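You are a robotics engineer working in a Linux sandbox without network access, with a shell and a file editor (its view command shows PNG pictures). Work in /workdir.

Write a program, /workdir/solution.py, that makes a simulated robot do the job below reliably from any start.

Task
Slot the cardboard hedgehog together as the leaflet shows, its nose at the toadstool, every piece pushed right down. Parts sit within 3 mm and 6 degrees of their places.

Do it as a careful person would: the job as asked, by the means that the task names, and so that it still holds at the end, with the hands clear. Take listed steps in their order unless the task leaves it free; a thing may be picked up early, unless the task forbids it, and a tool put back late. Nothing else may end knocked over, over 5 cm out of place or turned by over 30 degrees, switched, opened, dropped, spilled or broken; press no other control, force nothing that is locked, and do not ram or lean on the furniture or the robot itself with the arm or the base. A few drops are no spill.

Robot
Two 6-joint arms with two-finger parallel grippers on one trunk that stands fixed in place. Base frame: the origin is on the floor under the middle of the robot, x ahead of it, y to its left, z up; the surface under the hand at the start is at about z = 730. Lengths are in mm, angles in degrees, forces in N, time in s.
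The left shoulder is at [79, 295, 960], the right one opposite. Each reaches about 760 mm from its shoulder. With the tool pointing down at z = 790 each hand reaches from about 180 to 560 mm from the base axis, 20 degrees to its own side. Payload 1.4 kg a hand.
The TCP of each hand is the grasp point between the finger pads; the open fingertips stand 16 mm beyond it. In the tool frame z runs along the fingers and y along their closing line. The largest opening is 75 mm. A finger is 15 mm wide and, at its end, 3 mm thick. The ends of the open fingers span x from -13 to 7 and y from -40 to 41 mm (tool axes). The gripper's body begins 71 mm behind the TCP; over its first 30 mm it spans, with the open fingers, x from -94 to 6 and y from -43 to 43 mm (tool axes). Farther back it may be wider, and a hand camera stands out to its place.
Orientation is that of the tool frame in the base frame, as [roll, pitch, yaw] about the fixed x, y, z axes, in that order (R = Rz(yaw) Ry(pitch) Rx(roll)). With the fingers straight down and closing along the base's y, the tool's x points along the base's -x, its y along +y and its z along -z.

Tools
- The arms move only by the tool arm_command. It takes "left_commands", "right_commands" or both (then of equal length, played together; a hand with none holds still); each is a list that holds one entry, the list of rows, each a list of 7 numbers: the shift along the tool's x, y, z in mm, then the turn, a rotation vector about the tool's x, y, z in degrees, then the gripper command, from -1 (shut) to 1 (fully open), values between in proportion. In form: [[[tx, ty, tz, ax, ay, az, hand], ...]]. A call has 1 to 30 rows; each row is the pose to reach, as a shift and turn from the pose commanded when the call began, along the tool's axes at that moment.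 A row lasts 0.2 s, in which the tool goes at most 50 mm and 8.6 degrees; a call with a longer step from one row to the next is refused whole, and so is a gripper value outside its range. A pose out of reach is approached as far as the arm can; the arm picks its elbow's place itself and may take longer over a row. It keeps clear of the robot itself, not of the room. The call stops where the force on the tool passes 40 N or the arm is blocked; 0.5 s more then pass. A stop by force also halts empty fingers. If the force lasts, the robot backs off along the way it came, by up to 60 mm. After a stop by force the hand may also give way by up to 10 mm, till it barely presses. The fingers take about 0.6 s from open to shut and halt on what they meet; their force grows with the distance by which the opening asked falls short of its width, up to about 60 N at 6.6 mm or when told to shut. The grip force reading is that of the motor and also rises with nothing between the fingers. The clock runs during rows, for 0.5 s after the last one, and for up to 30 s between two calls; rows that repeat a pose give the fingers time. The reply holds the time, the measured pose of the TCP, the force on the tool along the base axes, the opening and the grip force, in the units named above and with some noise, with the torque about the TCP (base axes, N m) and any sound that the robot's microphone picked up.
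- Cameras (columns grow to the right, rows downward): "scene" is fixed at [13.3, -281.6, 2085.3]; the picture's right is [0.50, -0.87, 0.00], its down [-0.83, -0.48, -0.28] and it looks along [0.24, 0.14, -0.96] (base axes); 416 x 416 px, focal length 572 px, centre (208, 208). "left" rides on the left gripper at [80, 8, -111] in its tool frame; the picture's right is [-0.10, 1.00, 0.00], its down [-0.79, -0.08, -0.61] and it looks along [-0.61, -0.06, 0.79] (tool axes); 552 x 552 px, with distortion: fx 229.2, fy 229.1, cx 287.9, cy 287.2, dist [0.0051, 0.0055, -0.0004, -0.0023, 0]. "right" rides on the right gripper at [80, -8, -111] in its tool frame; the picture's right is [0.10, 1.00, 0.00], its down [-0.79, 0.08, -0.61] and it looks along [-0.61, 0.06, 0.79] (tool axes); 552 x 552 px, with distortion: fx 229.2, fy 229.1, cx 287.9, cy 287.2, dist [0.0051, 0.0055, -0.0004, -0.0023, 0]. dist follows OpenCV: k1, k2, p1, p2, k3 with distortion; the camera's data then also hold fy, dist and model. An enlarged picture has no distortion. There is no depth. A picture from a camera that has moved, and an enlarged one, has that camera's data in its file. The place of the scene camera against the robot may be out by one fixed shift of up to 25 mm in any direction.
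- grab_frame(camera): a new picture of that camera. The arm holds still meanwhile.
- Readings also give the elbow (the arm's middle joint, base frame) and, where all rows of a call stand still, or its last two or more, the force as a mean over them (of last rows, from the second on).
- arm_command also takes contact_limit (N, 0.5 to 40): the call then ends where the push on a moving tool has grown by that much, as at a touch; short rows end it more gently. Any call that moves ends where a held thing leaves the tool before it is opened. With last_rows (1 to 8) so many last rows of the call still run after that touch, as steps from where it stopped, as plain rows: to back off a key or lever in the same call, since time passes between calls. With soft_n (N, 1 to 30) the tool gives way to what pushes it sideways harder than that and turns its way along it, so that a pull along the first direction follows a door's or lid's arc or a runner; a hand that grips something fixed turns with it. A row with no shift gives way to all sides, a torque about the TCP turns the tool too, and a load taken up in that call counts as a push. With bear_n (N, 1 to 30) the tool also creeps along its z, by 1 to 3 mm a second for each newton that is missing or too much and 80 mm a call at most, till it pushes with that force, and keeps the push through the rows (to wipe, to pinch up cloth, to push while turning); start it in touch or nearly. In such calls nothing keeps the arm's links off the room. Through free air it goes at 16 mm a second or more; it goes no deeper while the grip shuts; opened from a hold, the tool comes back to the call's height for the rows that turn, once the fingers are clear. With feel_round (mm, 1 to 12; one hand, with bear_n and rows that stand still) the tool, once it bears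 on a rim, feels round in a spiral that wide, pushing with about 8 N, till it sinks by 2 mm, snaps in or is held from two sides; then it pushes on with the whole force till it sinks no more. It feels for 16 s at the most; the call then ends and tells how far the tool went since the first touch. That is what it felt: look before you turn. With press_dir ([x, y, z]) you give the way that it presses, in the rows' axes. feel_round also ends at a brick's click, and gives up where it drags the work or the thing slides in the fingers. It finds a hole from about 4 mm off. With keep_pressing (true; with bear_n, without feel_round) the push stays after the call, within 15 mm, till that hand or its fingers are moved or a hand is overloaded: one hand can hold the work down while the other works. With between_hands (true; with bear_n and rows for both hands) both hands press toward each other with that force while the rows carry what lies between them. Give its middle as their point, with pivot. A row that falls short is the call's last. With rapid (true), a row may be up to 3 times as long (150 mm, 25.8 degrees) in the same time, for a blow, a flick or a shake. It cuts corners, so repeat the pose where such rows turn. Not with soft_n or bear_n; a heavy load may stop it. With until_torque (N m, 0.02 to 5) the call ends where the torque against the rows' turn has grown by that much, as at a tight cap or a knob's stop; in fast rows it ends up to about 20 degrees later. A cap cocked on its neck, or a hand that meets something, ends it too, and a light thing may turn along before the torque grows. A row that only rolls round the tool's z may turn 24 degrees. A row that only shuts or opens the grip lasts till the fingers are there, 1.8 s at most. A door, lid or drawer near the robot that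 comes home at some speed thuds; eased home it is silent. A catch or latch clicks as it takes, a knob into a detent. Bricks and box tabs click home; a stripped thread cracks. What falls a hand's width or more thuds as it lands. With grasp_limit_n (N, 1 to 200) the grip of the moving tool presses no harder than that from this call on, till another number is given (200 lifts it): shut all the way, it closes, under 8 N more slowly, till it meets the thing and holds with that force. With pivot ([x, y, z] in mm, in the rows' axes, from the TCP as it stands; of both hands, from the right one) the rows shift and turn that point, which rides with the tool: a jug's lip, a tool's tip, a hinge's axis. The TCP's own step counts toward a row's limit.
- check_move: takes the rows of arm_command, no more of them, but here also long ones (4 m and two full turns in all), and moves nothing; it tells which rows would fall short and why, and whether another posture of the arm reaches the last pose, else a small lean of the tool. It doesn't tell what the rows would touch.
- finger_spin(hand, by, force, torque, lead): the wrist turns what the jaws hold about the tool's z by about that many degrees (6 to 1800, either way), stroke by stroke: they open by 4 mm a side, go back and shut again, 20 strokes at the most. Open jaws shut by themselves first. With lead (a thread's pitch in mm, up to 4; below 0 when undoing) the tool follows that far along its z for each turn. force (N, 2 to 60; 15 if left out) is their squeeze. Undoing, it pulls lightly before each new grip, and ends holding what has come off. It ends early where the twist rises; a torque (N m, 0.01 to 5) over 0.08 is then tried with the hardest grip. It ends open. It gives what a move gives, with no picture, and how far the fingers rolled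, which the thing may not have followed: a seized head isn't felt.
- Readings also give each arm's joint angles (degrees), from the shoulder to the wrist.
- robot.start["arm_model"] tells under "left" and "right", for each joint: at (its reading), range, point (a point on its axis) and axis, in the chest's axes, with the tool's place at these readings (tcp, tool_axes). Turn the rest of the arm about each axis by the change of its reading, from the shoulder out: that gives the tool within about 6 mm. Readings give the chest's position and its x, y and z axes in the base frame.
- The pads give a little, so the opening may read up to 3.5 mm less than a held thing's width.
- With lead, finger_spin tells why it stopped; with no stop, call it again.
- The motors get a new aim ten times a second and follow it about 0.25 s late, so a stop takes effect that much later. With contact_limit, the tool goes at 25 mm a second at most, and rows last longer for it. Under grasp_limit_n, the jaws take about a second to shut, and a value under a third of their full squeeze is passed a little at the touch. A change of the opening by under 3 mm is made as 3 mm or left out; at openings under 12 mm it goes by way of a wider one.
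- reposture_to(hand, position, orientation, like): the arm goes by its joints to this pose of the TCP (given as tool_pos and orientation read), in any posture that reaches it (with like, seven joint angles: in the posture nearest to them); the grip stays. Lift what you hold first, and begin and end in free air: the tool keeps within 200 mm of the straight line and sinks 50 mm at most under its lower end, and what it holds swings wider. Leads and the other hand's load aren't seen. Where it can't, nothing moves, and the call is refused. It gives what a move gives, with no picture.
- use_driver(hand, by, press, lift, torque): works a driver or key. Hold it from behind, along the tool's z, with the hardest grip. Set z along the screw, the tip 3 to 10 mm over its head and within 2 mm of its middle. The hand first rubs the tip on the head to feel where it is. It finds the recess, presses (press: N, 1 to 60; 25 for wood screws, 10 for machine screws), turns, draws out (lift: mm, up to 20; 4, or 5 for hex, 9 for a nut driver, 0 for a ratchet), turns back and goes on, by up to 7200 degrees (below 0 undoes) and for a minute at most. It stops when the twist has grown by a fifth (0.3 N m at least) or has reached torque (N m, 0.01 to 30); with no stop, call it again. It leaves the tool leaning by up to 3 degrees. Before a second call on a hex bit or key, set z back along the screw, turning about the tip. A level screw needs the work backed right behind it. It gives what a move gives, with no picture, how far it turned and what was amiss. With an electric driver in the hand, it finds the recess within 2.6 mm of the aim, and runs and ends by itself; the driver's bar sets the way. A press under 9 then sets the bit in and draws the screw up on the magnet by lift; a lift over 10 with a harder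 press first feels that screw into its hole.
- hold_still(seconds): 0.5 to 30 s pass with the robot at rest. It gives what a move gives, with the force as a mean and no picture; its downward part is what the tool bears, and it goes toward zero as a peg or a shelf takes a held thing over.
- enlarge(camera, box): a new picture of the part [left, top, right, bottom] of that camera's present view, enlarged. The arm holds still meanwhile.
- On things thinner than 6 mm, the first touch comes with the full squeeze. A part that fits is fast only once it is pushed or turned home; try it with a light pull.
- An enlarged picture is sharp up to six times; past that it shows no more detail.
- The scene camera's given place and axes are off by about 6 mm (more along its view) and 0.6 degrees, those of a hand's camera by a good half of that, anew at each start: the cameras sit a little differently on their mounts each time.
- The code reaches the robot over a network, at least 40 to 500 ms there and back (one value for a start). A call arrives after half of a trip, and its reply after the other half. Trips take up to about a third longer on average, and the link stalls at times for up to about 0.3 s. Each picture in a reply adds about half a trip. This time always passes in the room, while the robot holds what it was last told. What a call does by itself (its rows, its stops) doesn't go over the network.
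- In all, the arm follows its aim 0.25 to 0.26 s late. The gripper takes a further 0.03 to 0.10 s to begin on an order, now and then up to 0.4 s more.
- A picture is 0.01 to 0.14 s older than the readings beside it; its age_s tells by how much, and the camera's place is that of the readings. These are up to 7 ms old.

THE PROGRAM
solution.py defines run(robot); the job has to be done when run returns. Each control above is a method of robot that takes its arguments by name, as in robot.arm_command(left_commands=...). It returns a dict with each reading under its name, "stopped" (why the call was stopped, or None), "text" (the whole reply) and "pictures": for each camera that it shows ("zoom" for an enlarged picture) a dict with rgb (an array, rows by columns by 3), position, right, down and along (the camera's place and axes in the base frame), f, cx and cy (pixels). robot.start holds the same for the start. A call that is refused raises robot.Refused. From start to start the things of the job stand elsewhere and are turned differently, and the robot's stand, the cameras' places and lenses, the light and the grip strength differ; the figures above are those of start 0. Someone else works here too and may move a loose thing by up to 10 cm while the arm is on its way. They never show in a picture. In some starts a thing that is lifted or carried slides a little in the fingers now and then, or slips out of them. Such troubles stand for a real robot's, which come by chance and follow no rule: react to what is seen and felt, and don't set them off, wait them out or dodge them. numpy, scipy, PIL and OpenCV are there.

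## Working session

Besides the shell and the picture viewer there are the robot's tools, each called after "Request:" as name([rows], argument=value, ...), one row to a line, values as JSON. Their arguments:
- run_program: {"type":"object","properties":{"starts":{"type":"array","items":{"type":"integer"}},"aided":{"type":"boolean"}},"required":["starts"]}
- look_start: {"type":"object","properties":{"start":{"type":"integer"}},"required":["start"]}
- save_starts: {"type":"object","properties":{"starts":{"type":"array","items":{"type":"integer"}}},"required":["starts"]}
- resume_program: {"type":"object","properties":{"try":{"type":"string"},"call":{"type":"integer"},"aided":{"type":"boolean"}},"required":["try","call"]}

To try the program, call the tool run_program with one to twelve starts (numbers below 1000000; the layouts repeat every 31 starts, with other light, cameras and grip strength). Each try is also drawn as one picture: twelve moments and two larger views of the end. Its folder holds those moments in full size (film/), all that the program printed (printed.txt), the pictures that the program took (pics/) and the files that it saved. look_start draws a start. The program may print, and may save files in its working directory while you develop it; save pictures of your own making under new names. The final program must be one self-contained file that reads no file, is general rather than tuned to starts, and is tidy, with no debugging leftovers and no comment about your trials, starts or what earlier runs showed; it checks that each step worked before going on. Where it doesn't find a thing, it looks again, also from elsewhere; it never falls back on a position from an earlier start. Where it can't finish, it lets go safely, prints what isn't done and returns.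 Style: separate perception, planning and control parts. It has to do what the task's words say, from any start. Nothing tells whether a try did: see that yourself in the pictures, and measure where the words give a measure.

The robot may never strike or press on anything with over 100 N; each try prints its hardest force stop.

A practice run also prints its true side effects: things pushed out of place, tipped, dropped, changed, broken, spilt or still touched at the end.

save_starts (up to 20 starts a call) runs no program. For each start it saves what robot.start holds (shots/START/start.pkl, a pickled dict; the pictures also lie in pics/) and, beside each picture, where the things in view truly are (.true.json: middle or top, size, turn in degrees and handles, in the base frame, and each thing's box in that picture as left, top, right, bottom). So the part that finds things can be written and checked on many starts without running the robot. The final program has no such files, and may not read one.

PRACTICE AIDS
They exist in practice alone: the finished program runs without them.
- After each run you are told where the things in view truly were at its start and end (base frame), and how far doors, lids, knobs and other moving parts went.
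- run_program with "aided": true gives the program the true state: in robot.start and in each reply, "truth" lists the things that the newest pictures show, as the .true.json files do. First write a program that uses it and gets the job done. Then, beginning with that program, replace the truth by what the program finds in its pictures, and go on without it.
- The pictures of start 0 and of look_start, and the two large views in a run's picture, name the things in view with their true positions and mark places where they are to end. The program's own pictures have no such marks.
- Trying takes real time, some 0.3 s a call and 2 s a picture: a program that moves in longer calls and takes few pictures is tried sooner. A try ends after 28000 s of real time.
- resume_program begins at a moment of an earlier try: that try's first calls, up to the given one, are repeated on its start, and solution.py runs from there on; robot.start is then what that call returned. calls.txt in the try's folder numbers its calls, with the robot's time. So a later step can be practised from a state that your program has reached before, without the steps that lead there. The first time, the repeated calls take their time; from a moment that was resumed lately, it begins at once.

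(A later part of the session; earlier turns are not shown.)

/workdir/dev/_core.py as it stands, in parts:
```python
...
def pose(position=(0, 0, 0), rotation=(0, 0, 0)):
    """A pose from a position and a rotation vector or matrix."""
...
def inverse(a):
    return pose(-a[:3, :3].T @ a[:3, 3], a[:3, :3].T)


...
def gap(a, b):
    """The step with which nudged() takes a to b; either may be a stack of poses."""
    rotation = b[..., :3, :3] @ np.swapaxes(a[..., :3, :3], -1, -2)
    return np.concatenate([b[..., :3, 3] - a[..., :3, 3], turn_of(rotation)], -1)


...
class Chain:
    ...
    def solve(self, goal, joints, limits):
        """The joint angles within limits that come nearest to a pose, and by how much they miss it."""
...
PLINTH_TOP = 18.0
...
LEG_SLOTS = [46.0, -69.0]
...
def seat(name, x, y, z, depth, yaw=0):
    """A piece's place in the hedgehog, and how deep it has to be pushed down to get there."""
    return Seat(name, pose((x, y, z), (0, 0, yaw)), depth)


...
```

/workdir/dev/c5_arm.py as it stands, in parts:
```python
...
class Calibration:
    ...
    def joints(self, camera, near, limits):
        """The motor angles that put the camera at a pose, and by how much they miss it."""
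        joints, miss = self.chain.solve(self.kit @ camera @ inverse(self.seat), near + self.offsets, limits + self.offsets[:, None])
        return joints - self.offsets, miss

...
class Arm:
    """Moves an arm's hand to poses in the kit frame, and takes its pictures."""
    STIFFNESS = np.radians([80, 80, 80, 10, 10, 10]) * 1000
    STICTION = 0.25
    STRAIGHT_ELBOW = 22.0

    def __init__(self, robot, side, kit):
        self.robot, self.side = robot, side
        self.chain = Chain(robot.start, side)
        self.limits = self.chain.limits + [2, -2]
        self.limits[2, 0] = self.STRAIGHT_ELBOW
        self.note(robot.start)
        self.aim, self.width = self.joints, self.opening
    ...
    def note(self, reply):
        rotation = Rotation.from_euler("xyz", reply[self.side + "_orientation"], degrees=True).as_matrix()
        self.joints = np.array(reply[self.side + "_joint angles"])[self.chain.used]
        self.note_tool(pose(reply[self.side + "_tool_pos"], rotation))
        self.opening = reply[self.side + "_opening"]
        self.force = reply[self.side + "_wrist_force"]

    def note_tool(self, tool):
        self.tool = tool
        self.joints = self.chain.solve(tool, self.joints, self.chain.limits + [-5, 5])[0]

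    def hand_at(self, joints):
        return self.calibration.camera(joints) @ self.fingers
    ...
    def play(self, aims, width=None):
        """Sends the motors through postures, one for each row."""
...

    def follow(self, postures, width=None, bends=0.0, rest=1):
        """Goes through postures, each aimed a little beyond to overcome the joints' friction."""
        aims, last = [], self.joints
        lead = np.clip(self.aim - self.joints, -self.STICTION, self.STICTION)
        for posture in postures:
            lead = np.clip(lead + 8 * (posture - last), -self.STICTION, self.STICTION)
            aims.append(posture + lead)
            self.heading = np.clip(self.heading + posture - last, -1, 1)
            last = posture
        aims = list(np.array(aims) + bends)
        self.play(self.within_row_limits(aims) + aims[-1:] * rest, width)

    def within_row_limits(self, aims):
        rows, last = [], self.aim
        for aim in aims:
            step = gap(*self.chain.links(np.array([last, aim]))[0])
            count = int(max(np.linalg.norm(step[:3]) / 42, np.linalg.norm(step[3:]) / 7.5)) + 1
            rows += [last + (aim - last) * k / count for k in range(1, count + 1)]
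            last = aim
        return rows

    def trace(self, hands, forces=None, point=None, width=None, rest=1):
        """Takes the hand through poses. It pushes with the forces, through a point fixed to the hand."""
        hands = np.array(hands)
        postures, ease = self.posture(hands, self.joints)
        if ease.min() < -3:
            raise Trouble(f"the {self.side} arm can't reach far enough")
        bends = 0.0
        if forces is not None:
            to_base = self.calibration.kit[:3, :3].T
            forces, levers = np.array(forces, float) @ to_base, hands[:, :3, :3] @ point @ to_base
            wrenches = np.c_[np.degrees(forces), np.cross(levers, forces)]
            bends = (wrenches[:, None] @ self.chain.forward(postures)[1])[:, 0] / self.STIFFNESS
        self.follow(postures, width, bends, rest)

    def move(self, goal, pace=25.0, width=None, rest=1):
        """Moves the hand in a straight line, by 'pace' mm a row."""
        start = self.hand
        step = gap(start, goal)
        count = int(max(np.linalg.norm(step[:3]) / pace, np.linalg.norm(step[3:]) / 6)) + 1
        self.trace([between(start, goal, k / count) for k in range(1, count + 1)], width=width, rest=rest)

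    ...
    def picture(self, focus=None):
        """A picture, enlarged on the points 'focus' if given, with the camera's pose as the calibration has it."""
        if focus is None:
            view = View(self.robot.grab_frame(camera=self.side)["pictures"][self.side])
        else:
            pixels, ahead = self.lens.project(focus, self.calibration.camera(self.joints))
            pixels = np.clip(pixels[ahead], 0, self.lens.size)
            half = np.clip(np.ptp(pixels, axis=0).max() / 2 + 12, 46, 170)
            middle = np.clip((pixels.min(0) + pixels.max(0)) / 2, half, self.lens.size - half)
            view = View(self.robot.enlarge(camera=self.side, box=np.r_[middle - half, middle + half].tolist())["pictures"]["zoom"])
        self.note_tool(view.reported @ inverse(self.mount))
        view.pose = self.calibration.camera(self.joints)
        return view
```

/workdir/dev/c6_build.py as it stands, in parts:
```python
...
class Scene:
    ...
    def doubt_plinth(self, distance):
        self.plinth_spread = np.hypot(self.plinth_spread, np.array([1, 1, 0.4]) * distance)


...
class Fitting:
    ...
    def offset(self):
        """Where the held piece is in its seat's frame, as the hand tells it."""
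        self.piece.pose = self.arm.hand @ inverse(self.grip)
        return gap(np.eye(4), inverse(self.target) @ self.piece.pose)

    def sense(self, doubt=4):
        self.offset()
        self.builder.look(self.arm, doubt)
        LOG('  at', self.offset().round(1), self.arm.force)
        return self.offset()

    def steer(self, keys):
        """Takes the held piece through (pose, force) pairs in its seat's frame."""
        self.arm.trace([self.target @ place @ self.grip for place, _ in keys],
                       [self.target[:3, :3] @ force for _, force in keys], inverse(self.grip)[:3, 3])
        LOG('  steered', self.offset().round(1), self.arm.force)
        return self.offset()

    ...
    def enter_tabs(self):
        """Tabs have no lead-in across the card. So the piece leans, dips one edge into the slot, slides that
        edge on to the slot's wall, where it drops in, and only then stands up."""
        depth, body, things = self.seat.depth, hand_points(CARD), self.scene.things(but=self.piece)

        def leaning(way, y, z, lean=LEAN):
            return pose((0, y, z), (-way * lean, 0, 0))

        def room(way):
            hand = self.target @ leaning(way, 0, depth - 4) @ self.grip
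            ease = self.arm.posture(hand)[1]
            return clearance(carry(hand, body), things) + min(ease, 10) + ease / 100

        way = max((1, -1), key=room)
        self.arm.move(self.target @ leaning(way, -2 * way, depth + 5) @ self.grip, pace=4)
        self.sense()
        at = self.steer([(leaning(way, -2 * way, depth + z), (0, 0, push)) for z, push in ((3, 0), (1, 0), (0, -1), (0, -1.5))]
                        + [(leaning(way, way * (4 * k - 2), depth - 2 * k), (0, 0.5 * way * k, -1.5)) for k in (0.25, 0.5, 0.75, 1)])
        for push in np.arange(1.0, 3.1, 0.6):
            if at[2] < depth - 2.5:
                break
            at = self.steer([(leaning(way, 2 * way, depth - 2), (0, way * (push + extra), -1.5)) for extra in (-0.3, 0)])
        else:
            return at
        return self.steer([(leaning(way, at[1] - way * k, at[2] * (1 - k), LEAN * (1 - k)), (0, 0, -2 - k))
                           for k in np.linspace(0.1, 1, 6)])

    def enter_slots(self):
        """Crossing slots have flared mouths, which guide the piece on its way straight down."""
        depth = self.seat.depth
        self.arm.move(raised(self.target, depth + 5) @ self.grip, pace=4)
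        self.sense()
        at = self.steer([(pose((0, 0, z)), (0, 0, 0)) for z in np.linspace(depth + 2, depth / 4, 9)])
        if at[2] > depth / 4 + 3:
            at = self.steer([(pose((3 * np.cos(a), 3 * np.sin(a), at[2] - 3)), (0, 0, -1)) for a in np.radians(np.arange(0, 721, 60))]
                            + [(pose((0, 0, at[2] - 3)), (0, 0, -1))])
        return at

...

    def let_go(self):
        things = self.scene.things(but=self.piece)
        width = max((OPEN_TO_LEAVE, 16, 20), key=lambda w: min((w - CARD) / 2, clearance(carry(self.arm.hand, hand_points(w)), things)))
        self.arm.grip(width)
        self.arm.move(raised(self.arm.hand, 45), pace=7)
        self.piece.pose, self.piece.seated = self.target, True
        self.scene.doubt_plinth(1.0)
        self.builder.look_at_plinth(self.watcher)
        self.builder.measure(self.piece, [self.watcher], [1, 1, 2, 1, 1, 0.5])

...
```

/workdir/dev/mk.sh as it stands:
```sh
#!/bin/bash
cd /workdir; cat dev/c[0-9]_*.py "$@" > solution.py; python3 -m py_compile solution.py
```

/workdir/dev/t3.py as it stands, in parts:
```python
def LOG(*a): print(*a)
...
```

```bash
cd /workdir
python3 - <<'EOF'
import re
p='dev/c5_arm.py'; s=open(p).read()
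s=s.replace('''    STICTION = 0.25
''','''    FRICTION = np.array([0.17, 0.2, 0.1, 0.1, 0.15, 0.15])
    PLAY = 0.1
    slack=0.0; bias=np.zeros(6)
''')
s=s.replace('''        self.joints = np.array(reply[self.side + "_joint angles"])[self.chain.used]
''','''        self.joints = np.array(reply[self.side + "_joint angles"])[self.chain.used]
''')
s=s.replace('''        self.joints = self.chain.solve(tool, self.joints, self.chain.limits + [-5, 5])[0]
''','''        self.joints = self.chain.solve(tool, self.joints, self.chain.limits + [-5, 5])[0]
        self.joints[0] += self.slack
''')
old=s[s.index('    def follow(self'):s.index('    def within_row_limits')]
new='''    def follow(self, postures, width=None, bends=None, rest=1):
        """Goes through postures, each aimed a little beyond to overcome the joints' friction.
        What a move without load falls short is added to the aims that follow."""
        aims = []
        for step, posture in zip(np.diff([self.joints, *postures], axis=0), postures):
            self.heading = np.clip(self.heading + 16 * step, -1, 1)
            self.slack = np.clip(self.slack - step[0], -self.PLAY, self.PLAY)
            aims.append(posture + self.bias + self.heading * self.FRICTION)
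        aims = list(np.array(aims) + (0 if bends is None else bends))
        self.play(self.within_row_limits(aims) + aims[-1:] * rest, width)
        if bends is None:
            self.bias = np.clip(0.9 * self.bias + 0.4 * np.clip(postures[-1] - self.joints, -0.6, 0.6), -1.5, 1.5)

'''
s=s.replace(old,new)
s=s.replace("        bends = 0.0\n        if forces","        bends = None\n        if forces")
open(p,'w').write(s)

p='dev/c6_build.py'; s=open(p).read()
old=s[s.index('    def enter_slots(self'):s.index('    def let_go(self')]
new='''    def glide(self, place):
        """Moves the held piece freely to a pose in its seat's frame."""
        self.arm.move(self.target @ place @ self.grip, pace=3)
        LOG('  glided', place[:3,3].round(1), self.offset().round(1), self.arm.force)
        return self.offset()

    def line_up(self, place):
        """Brings the held piece to a pose in its seat's frame, as closely as the arm allows."""
        for _ in range(3):
            for _ in range(3):
                if np.abs(self.glide(place)[:2] - place[:2, 3]).max() < 0.7:
                    break
            if np.abs(self.sense()[:2] - place[:2, 3]).max() < 1.1:
                break

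    def enter_slots(self):
        """Crossing slots have flared mouths, which guide the piece on its way straight down."""
        depth = self.seat.depth
        self.line_up(pose((0, 0, depth + 4)))
        for height in np.linspace(depth - 3, 2, round(depth / 6)):
            at = self.glide(pose((0, 0, height)))
            if at[2] > height + 3:
                at = self.steer([(pose((2.5 * np.cos(a), 2.5 * np.sin(a), at[2] - 1)), (0, 0, -1)) for a in np.radians(np.arange(0, 721, 60))]
                                + [(pose((0, 0, at[2] - 2)), (0, 0, -1))])
                if at[2] > height + 3:
                    break
        return at

    def push_home(self, at):
        """Pushes the piece down where it has entered; tells whether it sits right down.
        A seat beyond the legs gets no push, which would tip the hedgehog over them."""
        if self.seat.pose[2, 3] > PLINTH_TOP and not LEG_SLOTS[1] < self.seat.pose[1, 3] < LEG_SLOTS[0]:
            return self.sense()[2] < 4.5
        self.steer([(pose((*at[:2], at[2] * k)), (0, 0, -1.5)) for k in (0.5, 0)] + [(pose((*at[:2], 0)), (0, 0, -3.5))] * 2)
        self.scene.doubt_plinth(2.0)
        at = self.sense()
        self.steer([(pose(at[:3]), (0, 0, -push)) for push in (2, 0.5)])
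        return abs(at[2]) < 2 and np.abs(at[:2]).max() < 3.5

'''
s=s.replace(old,new)
s=s.replace("[1, 1, 2, 1, 1, 0.5])","[0.3, 0.03, 2, 0.1, 1, 0.1])")
s=s.replace('''        self.arm.move(self.target @ leaning(way, -2 * way, depth + 5) @ self.grip, pace=4)
        self.sense()
''','''        self.line_up(leaning(way, -2 * way, depth + 5))
''')
open(p,'w').write(s)
EOF
grep CK runs/016_start5/printed.txt; sed -i 's#^RESUME=.*#RESUME="/workdir/runs/016_start5/ck_6.pkl"#' dev/t3.py; dev/mk.sh dev/h.py dev/t3.py
```

```text
CK 0 call 17
CK 1 call 71
CK 2 call 121
CK 3 call 183
CK 4 call 233
CK 5 call 295
CK 6 call 356
```

Request:
resume_program(try="016_start5", call=356)

```text
start 5: the program ran to its end; ended at 779 s after 178 calls; force stops 0; side effects: none; picture: runs/021_start5/film.png
truly, at the start (base frame, mm): leg arch middle [500.0, 260.0, 778.0], turned -90.0 degrees; leg arch middle [500.0, -360.0, 778.0], turned -90.0 degrees; hedgehog flank middle [350.0, -43.0, 773.0], turned -90.0 degrees; hedgehog flank middle [295.0, -43.0, 773.0], turned -90.0 degrees; yellow spiny rib middle [500.0, 170.0, 777.0], turned -90.0 degrees; orange spiny rib middle [500.0, 125.0, 781.0], turned -90.0 degrees; red spiny rib middle [335.0, 215.0, 785.0], turned -90.0 degrees; brown spiny rib middle [335.0, 125.0, 788.0], turned -90.0 degrees; brown spiny rib middle [335.0, -315.0, 788.0], turned -90.0 degrees; red spiny rib middle [335.0, -225.0, 785.0], turned -90.0 degrees; orange spiny rib middle [500.0, -270.0, 781.0], turned -90.0 degrees; yellow spiny rib middle [335.0, -270.0, 777.0], turned -90.0 degrees; ear piece middle [500.0, 215.0, 775.0], turned -90.0 degrees; nose piece middle [500.0, -225.0, 767.0], turned -90.0 degrees; card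 apple middle [335.0, -360.0, 783.0], turned 0.0 degrees; card toadstool middle [335.0, 260.0, 776.0], turned 0.0 degrees
truly, at the end (base frame, mm): leg arch middle [460.0, -1.0, 785.0], turned -86.0 degrees; leg arch middle [468.0, -115.0, 785.0], turned -86.0 degrees; hedgehog flank middle [474.0, -39.0, 813.0], turned -86.0 degrees; hedgehog flank middle [452.0, -40.0, 813.0], turned -86.0 degrees; yellow spiny rib middle [459.0, 11.0, 832.0], turned -86.0 degrees; orange spiny rib middle [461.0, -12.0, 836.0], turned -86.0 degrees; red spiny rib middle [462.0, -35.0, 840.0], turned -86.0 degrees; brown spiny rib middle [464.0, -58.0, 844.0], turned -86.0 degrees; brown spiny rib middle [465.0, -81.0, 844.0], turned -86.0 degrees; red spiny rib middle [467.0, -104.0, 840.0], turned -86.0 degrees; orange spiny rib middle [468.0, -127.0, 836.0], turned -86.0 degrees; yellow spiny rib middle [470.0, -150.0, 832.0], turned -86.0 degrees; ear piece middle [458.0, 34.0, 833.0], turned -86.0 degrees; nose piece middle [455.0, 77.0, 814.0], turned -86.0 degrees; card apple middle [464.0, -70.0, 885.0], turned 94.0 degrees; card toadstool middle [408.0, 62.0, 783.0], turned -86.0 degrees
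0.73] [42. -2. 90. 46. 88. -1.]
right look [ 0.9 -1.2 -0.3  0.4 -0.3 -0. ] [71 56] [585 479] [-12.17   3.49   4.39] [0.09 0.11 0.05]
measure apple [ 0.2 -0.2  0.  -0.1 -0.  -0. ] [0.39 0.04 0.27 0.08 0.29 0.06] [0.85]
right look [ 0.  -0.   0.1 -0.   0.  -0. ] [71 50] [445 327] [-12.2    3.37   4.37] [0.1  0.1  0.06]
right look [0.  0.1 0.3 0.  0.1 0. ] [71 50] [437 334] [-12.21   3.24   4.37] [0.11 0.1  0.06]
took [ 0.   0.  -0.1 -0.1  0.  -0.2] 4.5
left look [-1.2 -0.7 -1.  -0.   0.1 -0.3] [72 72] [162 158] [-12.12   3.49   4.35] [0.04 0.13 0.02]
right look [ 0.6 -0.8 -0.5 -0.2 -0.3 -0.2] [11  7] [152 139] [-12.12   3.49   4.36] [0.07 0.15 0.04]
  at [-0.2 -1.1 41.7 -0.4 -0.  -0.2] [1.7, 0.2, 1.1]
measure apple [-0.2  0.   0.6 -0.4 -0.1 -0. ] [0.06 0.03 0.06 0.06 0.13 0.05] [0.74 0.74]
  glided [ 0.  0. 30.] [-0.9  1.4 26.2  0.3  0.3  0. ] [-1.3, -0.5, 0.4]
  glided [ 0.  0. 30.] [-0.  -1.  32.  -0.2  0.1 -0.1] [-0.8, 0.1, -0.8]
  glided [ 0.  0. 30.] [ 0.1 -1.2 31.6 -0.2  0.1 -0. ] [0.8, -0.4, 1.0]
right look [-0.   0.5  0.3 -0.1  0.   0.1] [7 4] [158 143] [-12.13   3.48   4.36] [0.09 0.17 0.05]
  at [ 1.2 -1.1 31.9 -0.3  0.1 -0.1] [0.8, -0.4, 1.0]
  glided [ 0.  0. 30.] [-0.2  1.1 28.   0.3  0.1  0. ] [2.1, 1.6, 0.0]
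  glided [ 0.  0. 30.] [-0.2  1.2 28.7  0.4  0.1  0.1] [0.1, 0.3, -0.5]
  glided [ 0.  0. 30.] [ 0.1 -0.3 30.2  0.  -0.  -0. ] [0.1, 1.3, -0.8]
right look [-0.2  0.5 -0.3 -0.  -0.   0. ] [6 3] [161 147] [-12.1    3.49   4.36] [0.1  0.19 0.06]
  at [ 1.2 -0.1 30.7 -0.1 -0.1 -0.1] [0.1, 1.3, -0.8]
  glided [ 0.  0. 30.] [-0.   0.2 29.3  0.1 -0.   0. ] [1.7, 1.3, 0.0]
right look [ 0.   0.1  0.2  0.   0.  -0. ] [6 3] [163 146] [-12.08   3.49   4.36] [0.11 0.21 0.06]
  at [ 0.4  0.3 29.8 -0.  -0.  -0.1] [1.7, 1.3, 0.0]
  glided [ 0.  0. 23.] [-0.  -0.2 21.8  0.   0.1  0.1] [0.9, 0.5, 0.0]
  glided [ 0.  0. 16.] [-0.   0.2 15.6 -0.2 -0.1 -0.2] [-4.2, -2.4, -1.3]
  glided [0. 0. 9.] [ 0.2 -0.2  9.7 -0.1 -0.1 -0.1] [-1.2, -0.8, 0.8]
  glided [0. 0. 2.] [-0.3  0.3  2.  -0.1 -0.1  0.1] [0.2, 0.6, 0.7]
  steered [-0.5  1.2 -1.9  0.1  0.3 -0.1] [1.4, 1.1, 4.4]
right look [ 0.7 -0.5  0.4  0.  -0.  -0.1] [1 1] [162 146] [-12.13   3.49   4.35] [0.94 2.01 0.71]
  at [-0.5  0.2 -0.9 -0.1  0.2 -0.3] [1.4, 1.1, 4.4]
  steered [-0.1  0.1 -1.   0.1 -0.1  0.3] [-6.4, -2.0, -1.5]
left look [-0.1 -0.4  0.1  0.   0.  -0. ] [72 72] [151 145] [-12.12   3.5    4.34] [0.04 0.14 0.02]
measure apple [ 0.1 -1.1 -0.5 -0.1 -0.  -0.2] [0.06 0.03 0.08 0.09 0.21 0.08] [0.38]
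```

```bash
cd /workdir && cut -c1-110 runs/021_start5/printed.txt | head -150 | awk '/=====/{n++} n<=3' | grep -v "^post"
```

```text
CK 6 call 356
===== nose right 21.4 [ 6.  0. 22.] [ 0.71  0.   -0.71]
right look [-1.4  0.2 -0.1  0.1  0.3  0.3] [46 35] [272 240] [ 0.25 -0.03 -0.07] [0.16 0.05 0.07]
measure nose [ 0.  -0.   0.2  0.  -0.   0. ] [0.25 0.04 0.17 0.12 0.3  0.09] [0.91]
right look [ 0.2 -0.1 -0.3 -0.  -0.  -0.1] [51 44] [282 218] [ 0.28 -0.1  -0.08] [0.11 0.05 0.05]
right look [-0.2  0.1 -0.1  0.  -0.   0. ] [51 45] [281 211] [ 0.28 -0.14 -0.1 ] [0.1  0.05 0.04]
took [ 0.3  0.   0.5  0.1 -0.  -0.1] 4.3
left look [ 0.8  0.1  1.1 -0.4 -0.2  0.2] [125 125] [232 215] [-0.08 -0.1  -0.04] [0.06 0.06 0.04]
right look [-0.9 -0.6 -1.4 -0.6  0.1 -0. ] [36 36] [176 157] [-0.06 -0.48 -0.04] [0.08 0.07 0.04]
  at [-1.8 -0.4 36.2 -0.4  0.  -0.4] [0.0, -0.6, 0.4]
measure nose [ 0.1 -0.1 -0.3 -0.5  0.   0.1] [0.03 0.03 0.04 0.13 0.16 0.09] [0.76 0.77]
  glided [ 0.  0. 23.] [-1.   0.4 21.4 -0.   0.1  0.3] [1.1, 1.0, 0.0]
  glided [ 0.  0. 23.] [-0.   0.1 23.1  0.1  0.1 -0.1] [-0.9, -0.3, -0.6]
right look [-0.4 -0.4  0.   0.1  0.1  0.1] [54 54] [179 161] [-0.06 -0.7  -0.04] [0.08 0.06 0.03]
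  at [-0.6  0.2 23.5  0.2  0.2 -0.1] [-0.9, -0.3, -0.6]
  glided [ 0.  0. 16.] [-0.1  0.5 18.5  0.2  0.1  0.1] [-0.9, 0.2, 1.2]
  glided [0. 0. 9.] [ 0.2  0.3 10.5  0.2 -0.   0. ] [-0.2, -0.7, 0.7]
  glided [0. 0. 2.] [-0.2  0.4  2.4  0.1  0.1  0.1] [0.5, -0.9, 1.5]
right look [ 0.7 -0.6  0.3  0.1  0.1  0. ] [70 65] [194 164] [ 0.11 -0.63 -0.03] [0.07 0.06 0.03]
  at [-0.2 -0.3  2.6  0.2  0.2 -0. ] [0.5, -0.9, 1.5]
left look [-0.1  0.1  0.  -0.   0.   0. ] [125 124] [238 220] [-0.07 -0.06 -0.03] [0.06 0.06 0.04]
measure nose [-0.  -0.  -0.2 -0.1  0.1 -0. ] [0.03 0.03 0.04 0.08 0.19 0.09] [0.77]
CK 7 call 382
===== ears left 19.3 [ 4.  0. 26.] [ 0.57  0.   -0.82]
left look [-0.3 -0.6 -0.2 -0.3  0.2 -0.3] [39 39] [322 263] [-0.01 -0.08 -0.04] [0.09 0.06 0.05]
measure ears [ 2.  -0.3 -0.1 -0.1 -0.   0.1] [0.73 0.03 0.28 0.1  0.29 0.05] [0.76]
left look [ 0.3 -0.5 -0.2 -0.  -0.  -0.1] [46 23] [311 233] [-0.01 -0.08 -0.02] [0.12 0.08 0.06]
left look [-0.1 -0.2  0.1 -0.   0.1  0. ] [50 22] [310 236] [-0.01 -0.04 -0.01] [0.14 0.08 0.07]
took [-1.2 -0.  -0.2 -0.1  0.3  0.2] 4.3
right look [-1.2  1.7  0.5  0.5  0.2 -0.3] [58 58] [239 236] [-0.03 -0.45 -0.01] [0.09 0.13 0.05]
left look [ 0.4 -0.2 -0.2  0.4  0.4  0.2] [79 79] [179 146] [ 0.08 -0.63  0.01] [0.05 0.08 0.02]
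  at [ 0.4  1.6 45.2  0.2  0.1  0.1] [0.6, 0.7, -0.7]
measure ears [-2.   0.3  0.2  0.4 -0.2 -0. ] [0.02 0.03 0.04 0.07 0.07 0.06] [0.87 0.71]
  glided [ 0.  0. 32.] [-1.1 -0.5 31.8  0.   0.2 -0.1] [-1.9, 0.3, -0.5]
  glided [ 0.  0. 32.] [ 0.1  0.1 31.8  0.1  0.1  0.2] [-1.0, 0.3, 0.0]
left look [-0.4 -0.  -0.  -0.  -0.1 -0. ] [80 80] [184 152] [ 0.1  -0.75  0.02] [0.04 0.07 0.02]
  at [-0.7 -0.1 32.  -0.   0.1  0.1] [-1.0, 0.3, 0.0]
  glided [ 0.  0. 25.] [-0.   0.1 25.2  0.1 -0.1  0.1] [0.3, 0.3, -0.3]
  glided [ 0.   0.  19.2] [-0.1 -0.3 19.8 -0.1  0.2 -0.1] [-0.9, 0.4, -0.1]
  glided [ 0.   0.  13.5] [ 0.7 -0.  14.5  0.1  0.1  0. ] [-0.4, -0.3, 0.6]
  glided [0.  0.  7.8] [-0.2 -0.9  7.8 -0.  -0.2 -0.1] [0.5, 0.2, 1.1]
  glided [0. 0. 2.] [ 0.1 -0.9  2.1 -0.1 -0.3 -0.1] [-0.4, 0.2, 0.4]
left look [ 0.6  0.7 -0.8  0.1 -0.1  0.1] [79 79] [191 153] [-0.01 -0.7  -0.01] [0.03 0.06 0.02]
  at [ 0.7  0.2  1.7 -0.1 -0.3 -0. ] [-0.4, 0.2, 0.4]
right look [-0.   0.1  0.3 -0.   0.  -0. ] [58 57] [235 231] [-0.04 -0.48 -0.02] [0.09 0.13 0.05]
measure ears [ 0.7  0.   0.3  0.   0.3 -0. ] [0.05 0.03 0.05 0.09 0.11 0.08] [0.78]
CK 8 call 410
===== toadstool left 20.6 [ 4.  0. 38.] [ 0.5   0.   -0.87]
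left look [-0.5  0.4 -0.1 -0.6 -0.6 -0.1] [95 79] [666 439] [-0.16 -0.22  0.02] [0.09 0.11 0.05]
measure toadstool [ 0.  -0.4 -0.  -0.3  0.  -0.5] [0.41 0.06 0.29 0.13 0.3  0.26] [0.81]
left look [ 0.4 -0.2  0.1 -0.  -0.   0.1] [100  73] [527 323] [-0.23 -0.07  0.05] [0.1  0.11 0.06]
left look [ 0.   0.2  0.3  0.   0.1 -0. ] [101  81] [533 321] [-0.3   0.01  0.08] [0.11 0.11 0.06]
took [ 0.9  0.1  0.4 -0.  -0.1 -0.1] 3.9
right look [-0.6 -0.2 -0.2 -0.  -0.2  0. ] [75 73] [238 236] [-0.05 -0.3   0.02] [0.06 0.15 0.03]
left look [ 0.8  1.4  0.9  0.5 -0.5  0.2] [92 81] [496 350] [-0.05 -0.07 -0.02] [0.06 0.06 0.03]
  at [-2.8 -0.7 26.8  0.3  0.5  0.4] [-1.6, 0.5, -0.2]
measure toadstool [-0.  -0.1  0.1 -0.2  0.  -0.1] [0.06 0.03 0.06 0.08 0.15 0.11] [0.76 0.76]
  glided [ 0.  2. 16.] [-0.2  1.7 15.1  8.  -0.1  0.2] [1.7, -0.3, -0.2]
left look [ 0.2 -0.2 -0.2  0.   0.  -0.1] [81 80] [488 336] [-0.08 -0.08 -0.05] [0.06 0.05 0.04]
  at [-1.1 -0.7 14.5  7.8  0.   0. ] [1.7, -0.3, -0.2]
  glided [ 0.  2. 16.] [-0.3  0.7 14.7  7.8 -0.   0.1] [-0.6, 0.9, -0.1]
  glided [ 0.  2. 16.] [-0.1  2.  15.3  8.1  0.  -0.4] [-1.0, -0.5, 0.3]
left look [-0.1  0.1 -0.3  0.   0.  -0. ] [82 80] [484 344] [-0.09 -0.1  -0.06] [0.06 0.05 0.03]
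  at [-0.8 -0.  15.4  7.9  0.1 -0.4] [-1.0, -0.5, 0.3]
  glided [ 0.  2. 16.] [-0.5  1.5 14.9  7.9  0.1  0.1] [0.3, 0.8, -0.5]
left look [ 0.1 -0.2  0.2 -0.  -0.   0. ] [78 77] [485 345] [-0.13 -0.08 -0.06] [0.06 0.05 0.04]
  at [-1.1 -0.3 15.3  7.8  0.1  0. ] [0.3, 0.8, -0.5]
  steered [ 0.7  1.1  9.   8.7 -0.1  0.2] [2.2, -1.6, -0.6]
  steered [ 0.6 -0.9  9.5  8.2  0.  -0.1] [1.0, 0.0, 0.1]
  steered [ 1.1 -2.4  9.2  7.9 -0.3 -0. ] [2.0, 0.2, 0.9]
  steered [ 1.2 -3.4  9.1  7.9 -0.3 -0.1] [2.6, -0.1, 0.5]
  steered [ 0.8 -7.6  9.1  6.8 -0.2 -0.3] [1.4, 0.6, 1.1]
RETRY
right look [-0.2  0.1  0.  -0.  -0.   0. ] [53 53] [184 177] [-4.11  1.05  1.5 ] [0.07 0.23 0.04]
left look [ 0.   0.2 -0.   0.  -0.   0.1] [85 85] [467 355] [-4.12  1.29  1.46] [0.07 0.05 0.04]
  at [-2.5 -1.4 23.9  6.7  0.1 -1.7] [0.1, -0.5, -0.7]
measure toadstool [ 0.1  0.   0.  -0.  -0.2  0. ] [0.07 0.02 0.07 0.08 0.16 0.11] [0.78 0.65]
  glided [ 0.  2. 16.] [ 0.9  1.5 16.8  8.  -0.1  0.1] [-0.4, 1.1, -0.5]
  glided [ 0.  2. 16.] [ 0.4  1.8 16.7  8.1  0.  -0. ] [-0.5, 0.6, 1.0]
left look [-0.2 -0.6  0.4  0.  -0.  -0.1] [83 83] [460 340] [-4.17  1.31  1.44] [0.06 0.05 0.03]
  at [-0.  -0.3 16.8  8.   0.1 -0.2] [-0.5, 0.6, 1.0]
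  glided [ 0.  2. 16.] [ 0.7  1.9 16.8  8.   0.  -0.2] [-1.3, -0.2, 0.3]
  glided [ 0.  2. 16.] [-0.2  1.8 16.   7.8  0.1  0.3] [-1.1, 0.6, 0.8]
left look [ 0.3  0.2 -0.3 -0.  -0.   0. ] [82 81] [467 338] [-4.2   1.34  1.42] [0.06 0.05 0.04]
  at [-1.2  0.1 15.8  7.7  0.2  0.2] [-1.1, 0.6, 0.8]
  glided [ 0.  2. 16.] [ 0.   2.2 16.   7.9  0.  -0.1] [-1.0, 0.2, 0.3]
left look [ 0.   0.2  0.2  0.  -0.   0.1] [82 80] [467 337] [-4.2   1.35  1.4 ] [0.06 0.05 0.04]
  at [-1.2  0.2 15.9  7.8  0.2 -0.1] [-1.0, 0.2, 0.3]
  steered [ 0.8  1.4  9.1  8.8 -0.1  0.1] [0.9, -0.5, 0.1]
  steered [ 0.8 -0.4  9.2  8.4 -0.1 -0. ] [0.0, 0.2, 0.9]
  steered [ 1.3 -1.5  9.2  8.2 -0.3  0.1] [2.8, -0.6, 1.1]
  steered [ 1.6 -5.   8.5  7.5 -0.5 -0.2] [3.0, -1.1, 2.4]
  steered [ 1.9 -7.   8.   7.1 -0.5 -0.2] [1.7, -1.2, 1.6]
RETRY
right look [-0.4  0.2  0.2 -0.  -0.1  0. ] [52 52] [170 166] [-8.17  2.37  3.03] [0.07 0.25 0.04]
left look [-0.1  0.8 -0.6 -0.   0.   0.1] [88 87] [463 343] [-8.21  2.63  2.96] [0.07 0.05 0.04]
  at [-0.8 -0.6 22.9  7.1 -0.5 -1.7] [0.7, 0.2, -0.3]
measure toadstool [-0.   0.1 -0.  -0.1 -0.  -0.1] [0.07 0.02 0.07 0.08 0.16 0.1 ] [0.79 0.77]
  glided [ 0.  2. 16.] [ 0.5  1.9 16.6  7.9 -0.4 -0.1] [-0.8, -0.5, 1.5]
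left look [ 0.3 -0.8  0.5  0.  -0.  -0.1] [84 84] [459 344] [-8.28  2.64  2.94] [0.06 0.05 0.03]
  at [ 0.5 -0.2 16.9  7.8 -0.3 -0.2] [-0.8, -0.5, 1.5]
  glided [ 0.  2. 16.] [ 0.1  2.9 17.   8.1 -0.   0.2] [-0.1, 0.9, 0.0]
  glided [ 0.  2. 16.] [-0.   1.9 15.5  7.8 -0.1 -0. ] [1.2, -0.8, -0.9]
left look [-0.2 -0.1 -0.2  0.   0.   0. ] [82 82] [463 338] [-8.31  2.64  2.93] [0.06 0.05 0.03]
  at [-0.6 -0.7 15.   7.7  0.  -0.1] [1.2, -0.8, -0.9]
  glided [ 0.  2. 16.] [-0.1  2.7 15.1  8.2  0.4 -0.1] [-0.6, 0.3, -0.4]
left look [-0.1  0.3  0.1 -0.   0.   0. ] [81 79] [467 347] [-8.37  2.66  2.9 ] [0.06 0.05 0.04]
  at [-1.4  0.5 14.9  8.1  0.5 -0.1] [-0.6, 0.3, -0.4]
  steered [ 1.  -0.6 11.5  8.6 -0.2  0.3] [1.1, 0.6, 2.1]
  steered [ 1.7 -1.6 11.1  8.1 -0.6 -0.2] [-0.7, 0.8, 2.6]
  steered [ 1.4 -2.5 11.1  7.9 -0.3 -0.2] [0.6, 0.5, 3.1]
  steered [ 1.9 -3.5 10.8  7.7 -0.4  0.1] [1.8, 0.7, 2.7]
  steered [ 2.5 -5.7 10.5  7.4 -0.5 -0.4] [1.3, 0.9, 3.8]
RETRY
right look [ 0.4 -0.1  0.1  0.   0.1  0. ] [51 51] [161 156] [-8.2   2.32  3.03] [0.07 0.25 0.04]
left look [ 0.5  0.6 -0.2 -0.  -0.   0.1] [83 83] [466 355] [-8.25  2.56  2.98] [0.07 0.05 0.04]
  at [-1.  -6.6 23.1  7.3 -0.1 -0.4] [0.5, 0.4, 0.7]
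measure toadstool [ 0.1 -0.1  0.   0.   0.1  0. ] [0.07 0.02 0.07 0.08 0.15 0.1 ] [0.79 0.6 ]
  glided [ 0.  2. 16.] [ 0.5  0.8 15.6  7.9 -0.1 -0.2] [-1.0, -0.2, 0.3]
  glided [ 0.  2. 16.] [ 0.2  0.8 15.3  7.7 -0.1  0.1] [-0.9, 0.0, -0.6]
  glided [ 0.  2. 16.] [ 0.2  1.5 15.5  8.  -0.   0. ] [-0.8, 0.4, -0.2]
left look [-0.5 -0.7  0.   0.   0.  -0.1] [81 78] [463 340] [-8.3   2.59  2.96] [0.06 0.05 0.04]
  at [-0.  -1.5 15.1  7.8  0.1 -0.1] [-0.8, 0.4, -0.2]
  glided [ 0.  2. 16.] [-0.3  0.7 14.8  7.9  0.1 -0.1] [-1.1, 0.6, -0.5]
  glided [ 0.  2. 16.] [-0.   1.4 16.4  7.9  0.1 -0.1] [-0.5, 0.0, -0.1]
left look [ 0.  -0.2 -0.1 -0.  -0.  -0. ] [81 80] [464 349] [-8.34  2.63  2.94] [0.06 0.05 0.04]
  at [-0.4 -0.5 16.1  7.8  0.2 -0.2] [-0.5, 0.0, -0.1]
  glided [ 0.  2. 16.] [ 0.3  1.7 16.2  8.   0.1 -0.1] [-0.7, 1.0, 1.0]
left look [ 0.   0.1  0.1 -0.  -0.   0. ] [82 81] [463 341] [-8.37  2.64  2.93] [0.06 0.05 0.03]
  at [-0.3 -0.3 16.1  7.8  0.1 -0.1] [-0.7, 1.0, 1.0]
  steered [ 0.9  1.2  8.8  8.6 -0.3  0.1] [1.7, -1.0, 0.6]
  steered [ 0.9  0.1  8.9  8.4 -0.2  0.1] [1.8, -0.8, -0.1]
  steered [ 1.1 -0.5  8.7  8.2 -0.3  0.1] [1.2, -0.7, 0.6]
  steered [ 1.4 -6.1  8.3  7.4 -0.1 -0.1] [2.5, -0.7, 1.4]
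  steered [ 0.7 -5.1 -0.6  0.1 -0.4 -0.1] [-0.7, 0.2, 1.8]
  steered [ 0.7 -5.2 -0.7 -0.1 -0.1  0.1] [0.2, 0.6, 3.6]
left look [ 0.2 -0.3  0.4 -0.1 -0.2  0. ] [65 48] [404 308] [-12.82   3.94   3.99] [0.19 0.06 0.1 ]
  at [ 0.5 -0.3  0.1 -0.1 -0.  -1. ] [0.2, 0.6, 3.6]
  steered [ 2.3  1.7  0.9  0.5 -0.4  0.2] [-0.1, 0.2, -1.5]
right look [-0.2  0.2 -0.3  0.  -0.1  0. ] [55 55] [189 181] [-12.14   3.77   4.41] [0.07 0.18 0.04]
measure toadstool [-0.   0.3 -0.3 -0.3 -0.   0.1] [0.07 0.03 0.07 0.09 0.21 0.08] [0.75]
CK 9 call 498
```

View /workdir/runs/021_start5/film.png

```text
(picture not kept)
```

```bash
cd /workdir && python3 - <<'EOF'
p='dev/c5_arm.py'; s=open(p).read()
s=s.replace('''        self.note_tool(view.reported @ inverse(self.mount))
''','''        LOG('   pic gap',gap(self.tool,view.reported @ inverse(self.mount)).round(2),self.joints.round(2),self.aim.round(2),self.bias.round(2))
        self.note_tool(view.reported @ inverse(self.mount))
''')
open(p,'w').write(s)
p='dev/c6_build.py'; s=open(p).read()
s=s.replace('''        self.line_up(leaning(way, -2 * way, depth + 5))
''','''        self.line_up(leaning(way, -2 * way, depth + 5))
        raise SystemExit
''')
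open(p,'w').write(s)
EOF
sed -i 's#^RESUME=.*#RESUME="/workdir/runs/021_start5/ck_8.pkl"#' dev/t3.py; dev/mk.sh dev/h.py dev/t3.py; sed -i '/raise SystemExit/d' dev/c6_build.py; head -3 runs/021_start5/calls.txt; tail -2 runs/021_start5/calls.txt
```

```text
1 3.1 s arm_command
2 5.6 s arm_command
3 5.9 s grab_frame
533 778.0 s enlarge
534 778.4 s enlarge
```

Request:
resume_program(try="021_start5", call=410)

```text
start 5: the program ran to its end; ended at 652 s after 22 calls; force stops 0; side effects: hog toadstool is still touched; picture: runs/022_start5/film.png
truly, at the start (base frame, mm): leg arch middle [500.0, 260.0, 778.0], turned -90.0 degrees; leg arch middle [500.0, -360.0, 778.0], turned -90.0 degrees; hedgehog flank middle [350.0, -43.0, 773.0], turned -90.0 degrees; hedgehog flank middle [295.0, -43.0, 773.0], turned -90.0 degrees; yellow spiny rib middle [500.0, 170.0, 777.0], turned -90.0 degrees; orange spiny rib middle [500.0, 125.0, 781.0], turned -90.0 degrees; red spiny rib middle [335.0, 215.0, 785.0], turned -90.0 degrees; brown spiny rib middle [335.0, 125.0, 788.0], turned -90.0 degrees; brown spiny rib middle [335.0, -315.0, 788.0], turned -90.0 degrees; red spiny rib middle [335.0, -225.0, 785.0], turned -90.0 degrees; orange spiny rib middle [500.0, -270.0, 781.0], turned -90.0 degrees; yellow spiny rib middle [335.0, -270.0, 777.0], turned -90.0 degrees; ear piece middle [500.0, 215.0, 775.0], turned -90.0 degrees; nose piece middle [500.0, -225.0, 767.0], turned -90.0 degrees; card apple middle [335.0, -360.0, 783.0], turned 0.0 degrees; card toadstool middle [335.0, 260.0, 776.0], turned 0.0 degrees
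truly, at the end (base frame, mm): leg arch middle [475.0, -4.0, 785.0], turned -90.0 degrees; leg arch middle [475.0, -119.0, 785.0], turned -90.0 degrees; hedgehog flank middle [486.0, -43.0, 813.0], turned -90.0 degrees; hedgehog flank middle [464.0, -43.0, 813.0], turned -90.0 degrees; yellow spiny rib middle [475.0, 7.0, 832.0], turned -90.0 degrees; orange spiny rib middle [475.0, -16.0, 836.0], turned -90.0 degrees; red spiny rib middle [475.0, -39.0, 840.0], turned -90.0 degrees; brown spiny rib middle [475.0, -62.0, 844.0], turned -90.0 degrees; brown spiny rib middle [475.0, -85.0, 844.0], turned -90.0 degrees; red spiny rib middle [474.0, -108.0, 840.0], turned -90.0 degrees; orange spiny rib middle [474.0, -131.0, 836.0], turned -91.0 degrees; yellow spiny rib middle [474.0, -154.0, 832.0], turned -90.0 degrees; ear piece middle [476.0, 31.0, 833.0], turned -90.0 degrees; nose piece middle [476.0, 74.0, 814.0], turned -90.0 degrees; card apple middle [335.0, -360.0, 783.0], turned 0.0 degrees; card toadstool middle [425.0, 62.0, 799.0], turned -90.0 degrees
0.52 152.8   -3.79  95.6    9.71] [ 0.03  0.03 -0.05 -0.02  0.04 -0.06]
left look [ 0.1  0.3  0.  -0.   0.1 -0. ] [100  81] [524 316] [-0.33  0.05  0.08] [0.11 0.11 0.06]
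took [-0.8  0.9  0.1 -0.3  0.2  0.2] 3.9
   pic gap [-0.75  0.32  0.32 -0.01 -0.04 -0.06] [ 32.13  -4.21 117.64  26.31  70.96 -22.42] [ 32.36  -4.43 117.63  26.48  71.22 -22.29] [-0.    0.01 -0.11  0.19  0.09 -0.01]
right look [-0.5 -0.3 -0.2 -0.1 -0.2  0. ] [74 72] [237 232] [-0.04 -0.3   0.02] [0.06 0.15 0.03]
   pic gap [-2.15  0.74 -0.22  0.11  0.11 -0.02] [ 27.82  31.38  97.58  33.7   64.64 -58.34] [ 28.05  31.63  97.15  34.1   64.7  -58.39] [ 0.02  0.   -0.22  0.21  0.07  0.  ]
left look [ 1.1  1.6  1.   0.5 -0.5  0.2] [91 87] [498 353] [-0.05 -0.08 -0.04] [0.06 0.06 0.04]
  at [-3.1 -0.3 26.8  0.4  0.4  0.2] [-2.0, 0.6, -0.4]
   pic gap [0. 0. 0. 0. 0. 0.] [ 32.28  -4.36 117.72  26.31  71.13 -22.27] [ 32.36  -4.43 117.63  26.48  71.22 -22.29] [-0.    0.01 -0.11  0.19  0.09 -0.01]
   pic gap [-0.  -0.1 -0.  -0.  -0.  -0. ] [ 27.89  31.06  98.11  33.62  64.7  -58.31] [ 28.05  31.63  97.15  34.1   64.7  -58.39] [ 0.02  0.   -0.22  0.21  0.07  0.  ]
measure toadstool [-0.1 -0.4 -0.1 -0.2  0.1 -0.1] [0.06 0.03 0.06 0.08 0.16 0.11] [0.78 0.78]
  glided [ 0.  2. 16.] [-0.6  1.3 14.8  7.8  0.2  0.4] [1.3, 0.4, -0.1]
   pic gap [-1.97  0.6  -0.22  0.05  0.14 -0.12] [ 30.09  26.91 109.14  19.59  68.9  -56.92] [ 30.21  26.6  108.97  19.75  68.88 -57.18] [-0.01 -0.04 -0.22  0.21 -0.03 -0.16]
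left look [ 0.1  0.2 -0.5  0.   0.1 -0.1] [76 76] [497 354] [-0.09 -0.09 -0.05] [0.07 0.05 0.04]
  at [-1.5 -1.  14.1  7.6  0.3  0.2] [1.3, 0.4, -0.1]
  glided [ 0.  2. 16.] [ 0.2  1.9 15.2  8.1  0.1 -0.2] [2.0, -1.2, 0.4]
   pic gap [-2.11  1.39 -0.37  0.07  0.11 -0.03] [ 30.13  26.81 109.15  19.48  68.77 -57.37] [ 30.01  26.74 108.74  19.78  68.52 -57.55] [-0.04 -0.07 -0.23  0.25 -0.05 -0.09]
left look [ 0.2 -0.3 -0.1 -0.   0.   0. ] [80 80] [491 348] [-0.1  -0.09 -0.06] [0.07 0.05 0.04]
  at [-0.9 -0.1 14.8  8.   0.1 -0.2] [2.0, -1.2, 0.4]
  glided [ 0.  2. 16.] [-1.3  0.5 14.5  7.5  0.2  0.2] [-1.8, 0.6, 0.5]
  glided [ 0.  2. 16.] [ 0.7  1.9 15.8  7.9 -0.1 -0.1] [3.3, -0.8, -0.4]
   pic gap [-1.83  0.83  0.37  0.1   0.04 -0.03] [ 30.02  26.8  109.01  19.7   68.49 -57.36] [ 30.06  26.32 109.1   19.58  68.5  -57.59] [ 0.   -0.19 -0.08  0.02  0.04 -0.11]
left look [-0.4 -0.  -0.1  0.  -0.  -0. ] [81 81] [493 352] [-0.11 -0.11 -0.08] [0.06 0.05 0.04]
  at [-0.2 -0.5 16.   7.8 -0.  -0.2] [3.3, -0.8, -0.4]
```

```bash
cd /workdir && cat > dev/t4.py <<'EOF'
def run(robot):
    r=robot.grab_frame(camera='left'); print(list(r), r['text'][:600])
    r=robot.enlarge(camera='left',box=[100,100,300,300]); print(list(r), r['text'][:600])
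    r=robot.arm_command(left_commands=[[[0,0,0,0,0,0,1]]]); print(list(r), list(r['pictures']))
    r=robot.hold_still(seconds=.5); print(list(r))
EOF
dev/mk.sh dev/h.py dev/t4.py
```

```text
(no output)
```

Request:
run_program(starts=[7])

```text
start 7: the program ran to its end; ended at 2 s after 4 calls; force stops 0; side effects: none; picture: runs/023_start7/film.png
truly, at the start (base frame, mm): leg arch middle [500.0, 310.0, 778.0], turned -90.0 degrees; leg arch middle [500.0, -310.0, 778.0], turned -90.0 degrees; hedgehog flank middle [350.0, 7.0, 773.0], turned -90.0 degrees; hedgehog flank middle [295.0, 7.0, 773.0], turned -90.0 degrees; yellow spiny rib middle [500.0, 220.0, 777.0], turned -90.0 degrees; orange spiny rib middle [500.0, 175.0, 781.0], turned -90.0 degrees; red spiny rib middle [335.0, 265.0, 785.0], turned -90.0 degrees; brown spiny rib middle [335.0, 175.0, 788.0], turned -90.0 degrees; brown spiny rib middle [335.0, -265.0, 788.0], turned -90.0 degrees; red spiny rib middle [335.0, -175.0, 785.0], turned -90.0 degrees; orange spiny rib middle [500.0, -220.0, 781.0], turned -90.0 degrees; yellow spiny rib middle [335.0, -220.0, 777.0], turned -90.0 degrees; ear piece middle [500.0, 265.0, 775.0], turned -90.0 degrees; nose piece middle [500.0, -175.0, 767.0], turned -90.0 degrees; card apple middle [335.0, -310.0, 783.0], turned 0.0 degrees; card toadstool middle [335.0, 310.0, 776.0], turned 0.0 degrees
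truly, at the end (base frame, mm): leg arch middle [500.0, 310.0, 778.0], turned -90.0 degrees; leg arch middle [500.0, -310.0, 778.0], turned -90.0 degrees; hedgehog flank middle [350.0, 7.0, 773.0], turned -90.0 degrees; hedgehog flank middle [295.0, 7.0, 773.0], turned -90.0 degrees; yellow spiny rib middle [500.0, 220.0, 777.0], turned -90.0 degrees; orange spiny rib middle [500.0, 175.0, 781.0], turned -90.0 degrees; red spiny rib middle [335.0, 265.0, 785.0], turned -90.0 degrees; brown spiny rib middle [335.0, 175.0, 788.0], turned -90.0 degrees; brown spiny rib middle [335.0, -265.0, 788.0], turned -90.0 degrees; red spiny rib middle [335.0, -175.0, 785.0], turned -90.0 degrees; orange spiny rib middle [500.0, -220.0, 781.0], turned -90.0 degrees; yellow spiny rib middle [335.0, -220.0, 777.0], turned -90.0 degrees; ear piece middle [500.0, 265.0, 775.0], turned -90.0 degrees; nose piece middle [500.0, -175.0, 767.0], turned -90.0 degrees; card apple middle [335.0, -310.0, 783.0], turned 0.0 degrees; card toadstool middle [335.0, 310.0, 776.0], turned 0.0 degrees
['stopped', 'text', 'taken', 'pictures'] taken
['stopped', 'text', '2.78 times; it has an f, cx and cy of its own', 'pictures'] 2.78 times; it has an f, cx and cy of its own
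['stopped', 'text', 't', 'left_tool_pos', 'left_orientation', 'left_wrist_force', 'left_mean force', 'left_moment', 'left_opening', 'left_grasp_force', 'left_joint angles', 'left_elbow', 'right_tool_pos', 'right_orientation', 'right_wrist_force', 'right_mean force', 'right_moment', 'right_opening', 'right_grasp_force', 'right_joint angles', 'right_elbow', "left joints allow a turn about the tool's z of", 'chest position', 'chest axes', 'pictures'] []
['stopped', 'text', 't', 'left_tool_pos', 'left_orientation', 'left_wrist_force', 'left_mean force', 'left_moment', 'left_opening', 'left_grasp_force', 'left_joint angles', 'left_elbow', 'right_tool_pos', 'right_orientation', 'right_wrist_force', 'right_mean force', 'right_moment', 'right_opening', 'right_grasp_force', 'right_joint angles', 'right_elbow', 'chest position', 'chest axes', 'pictures']
```

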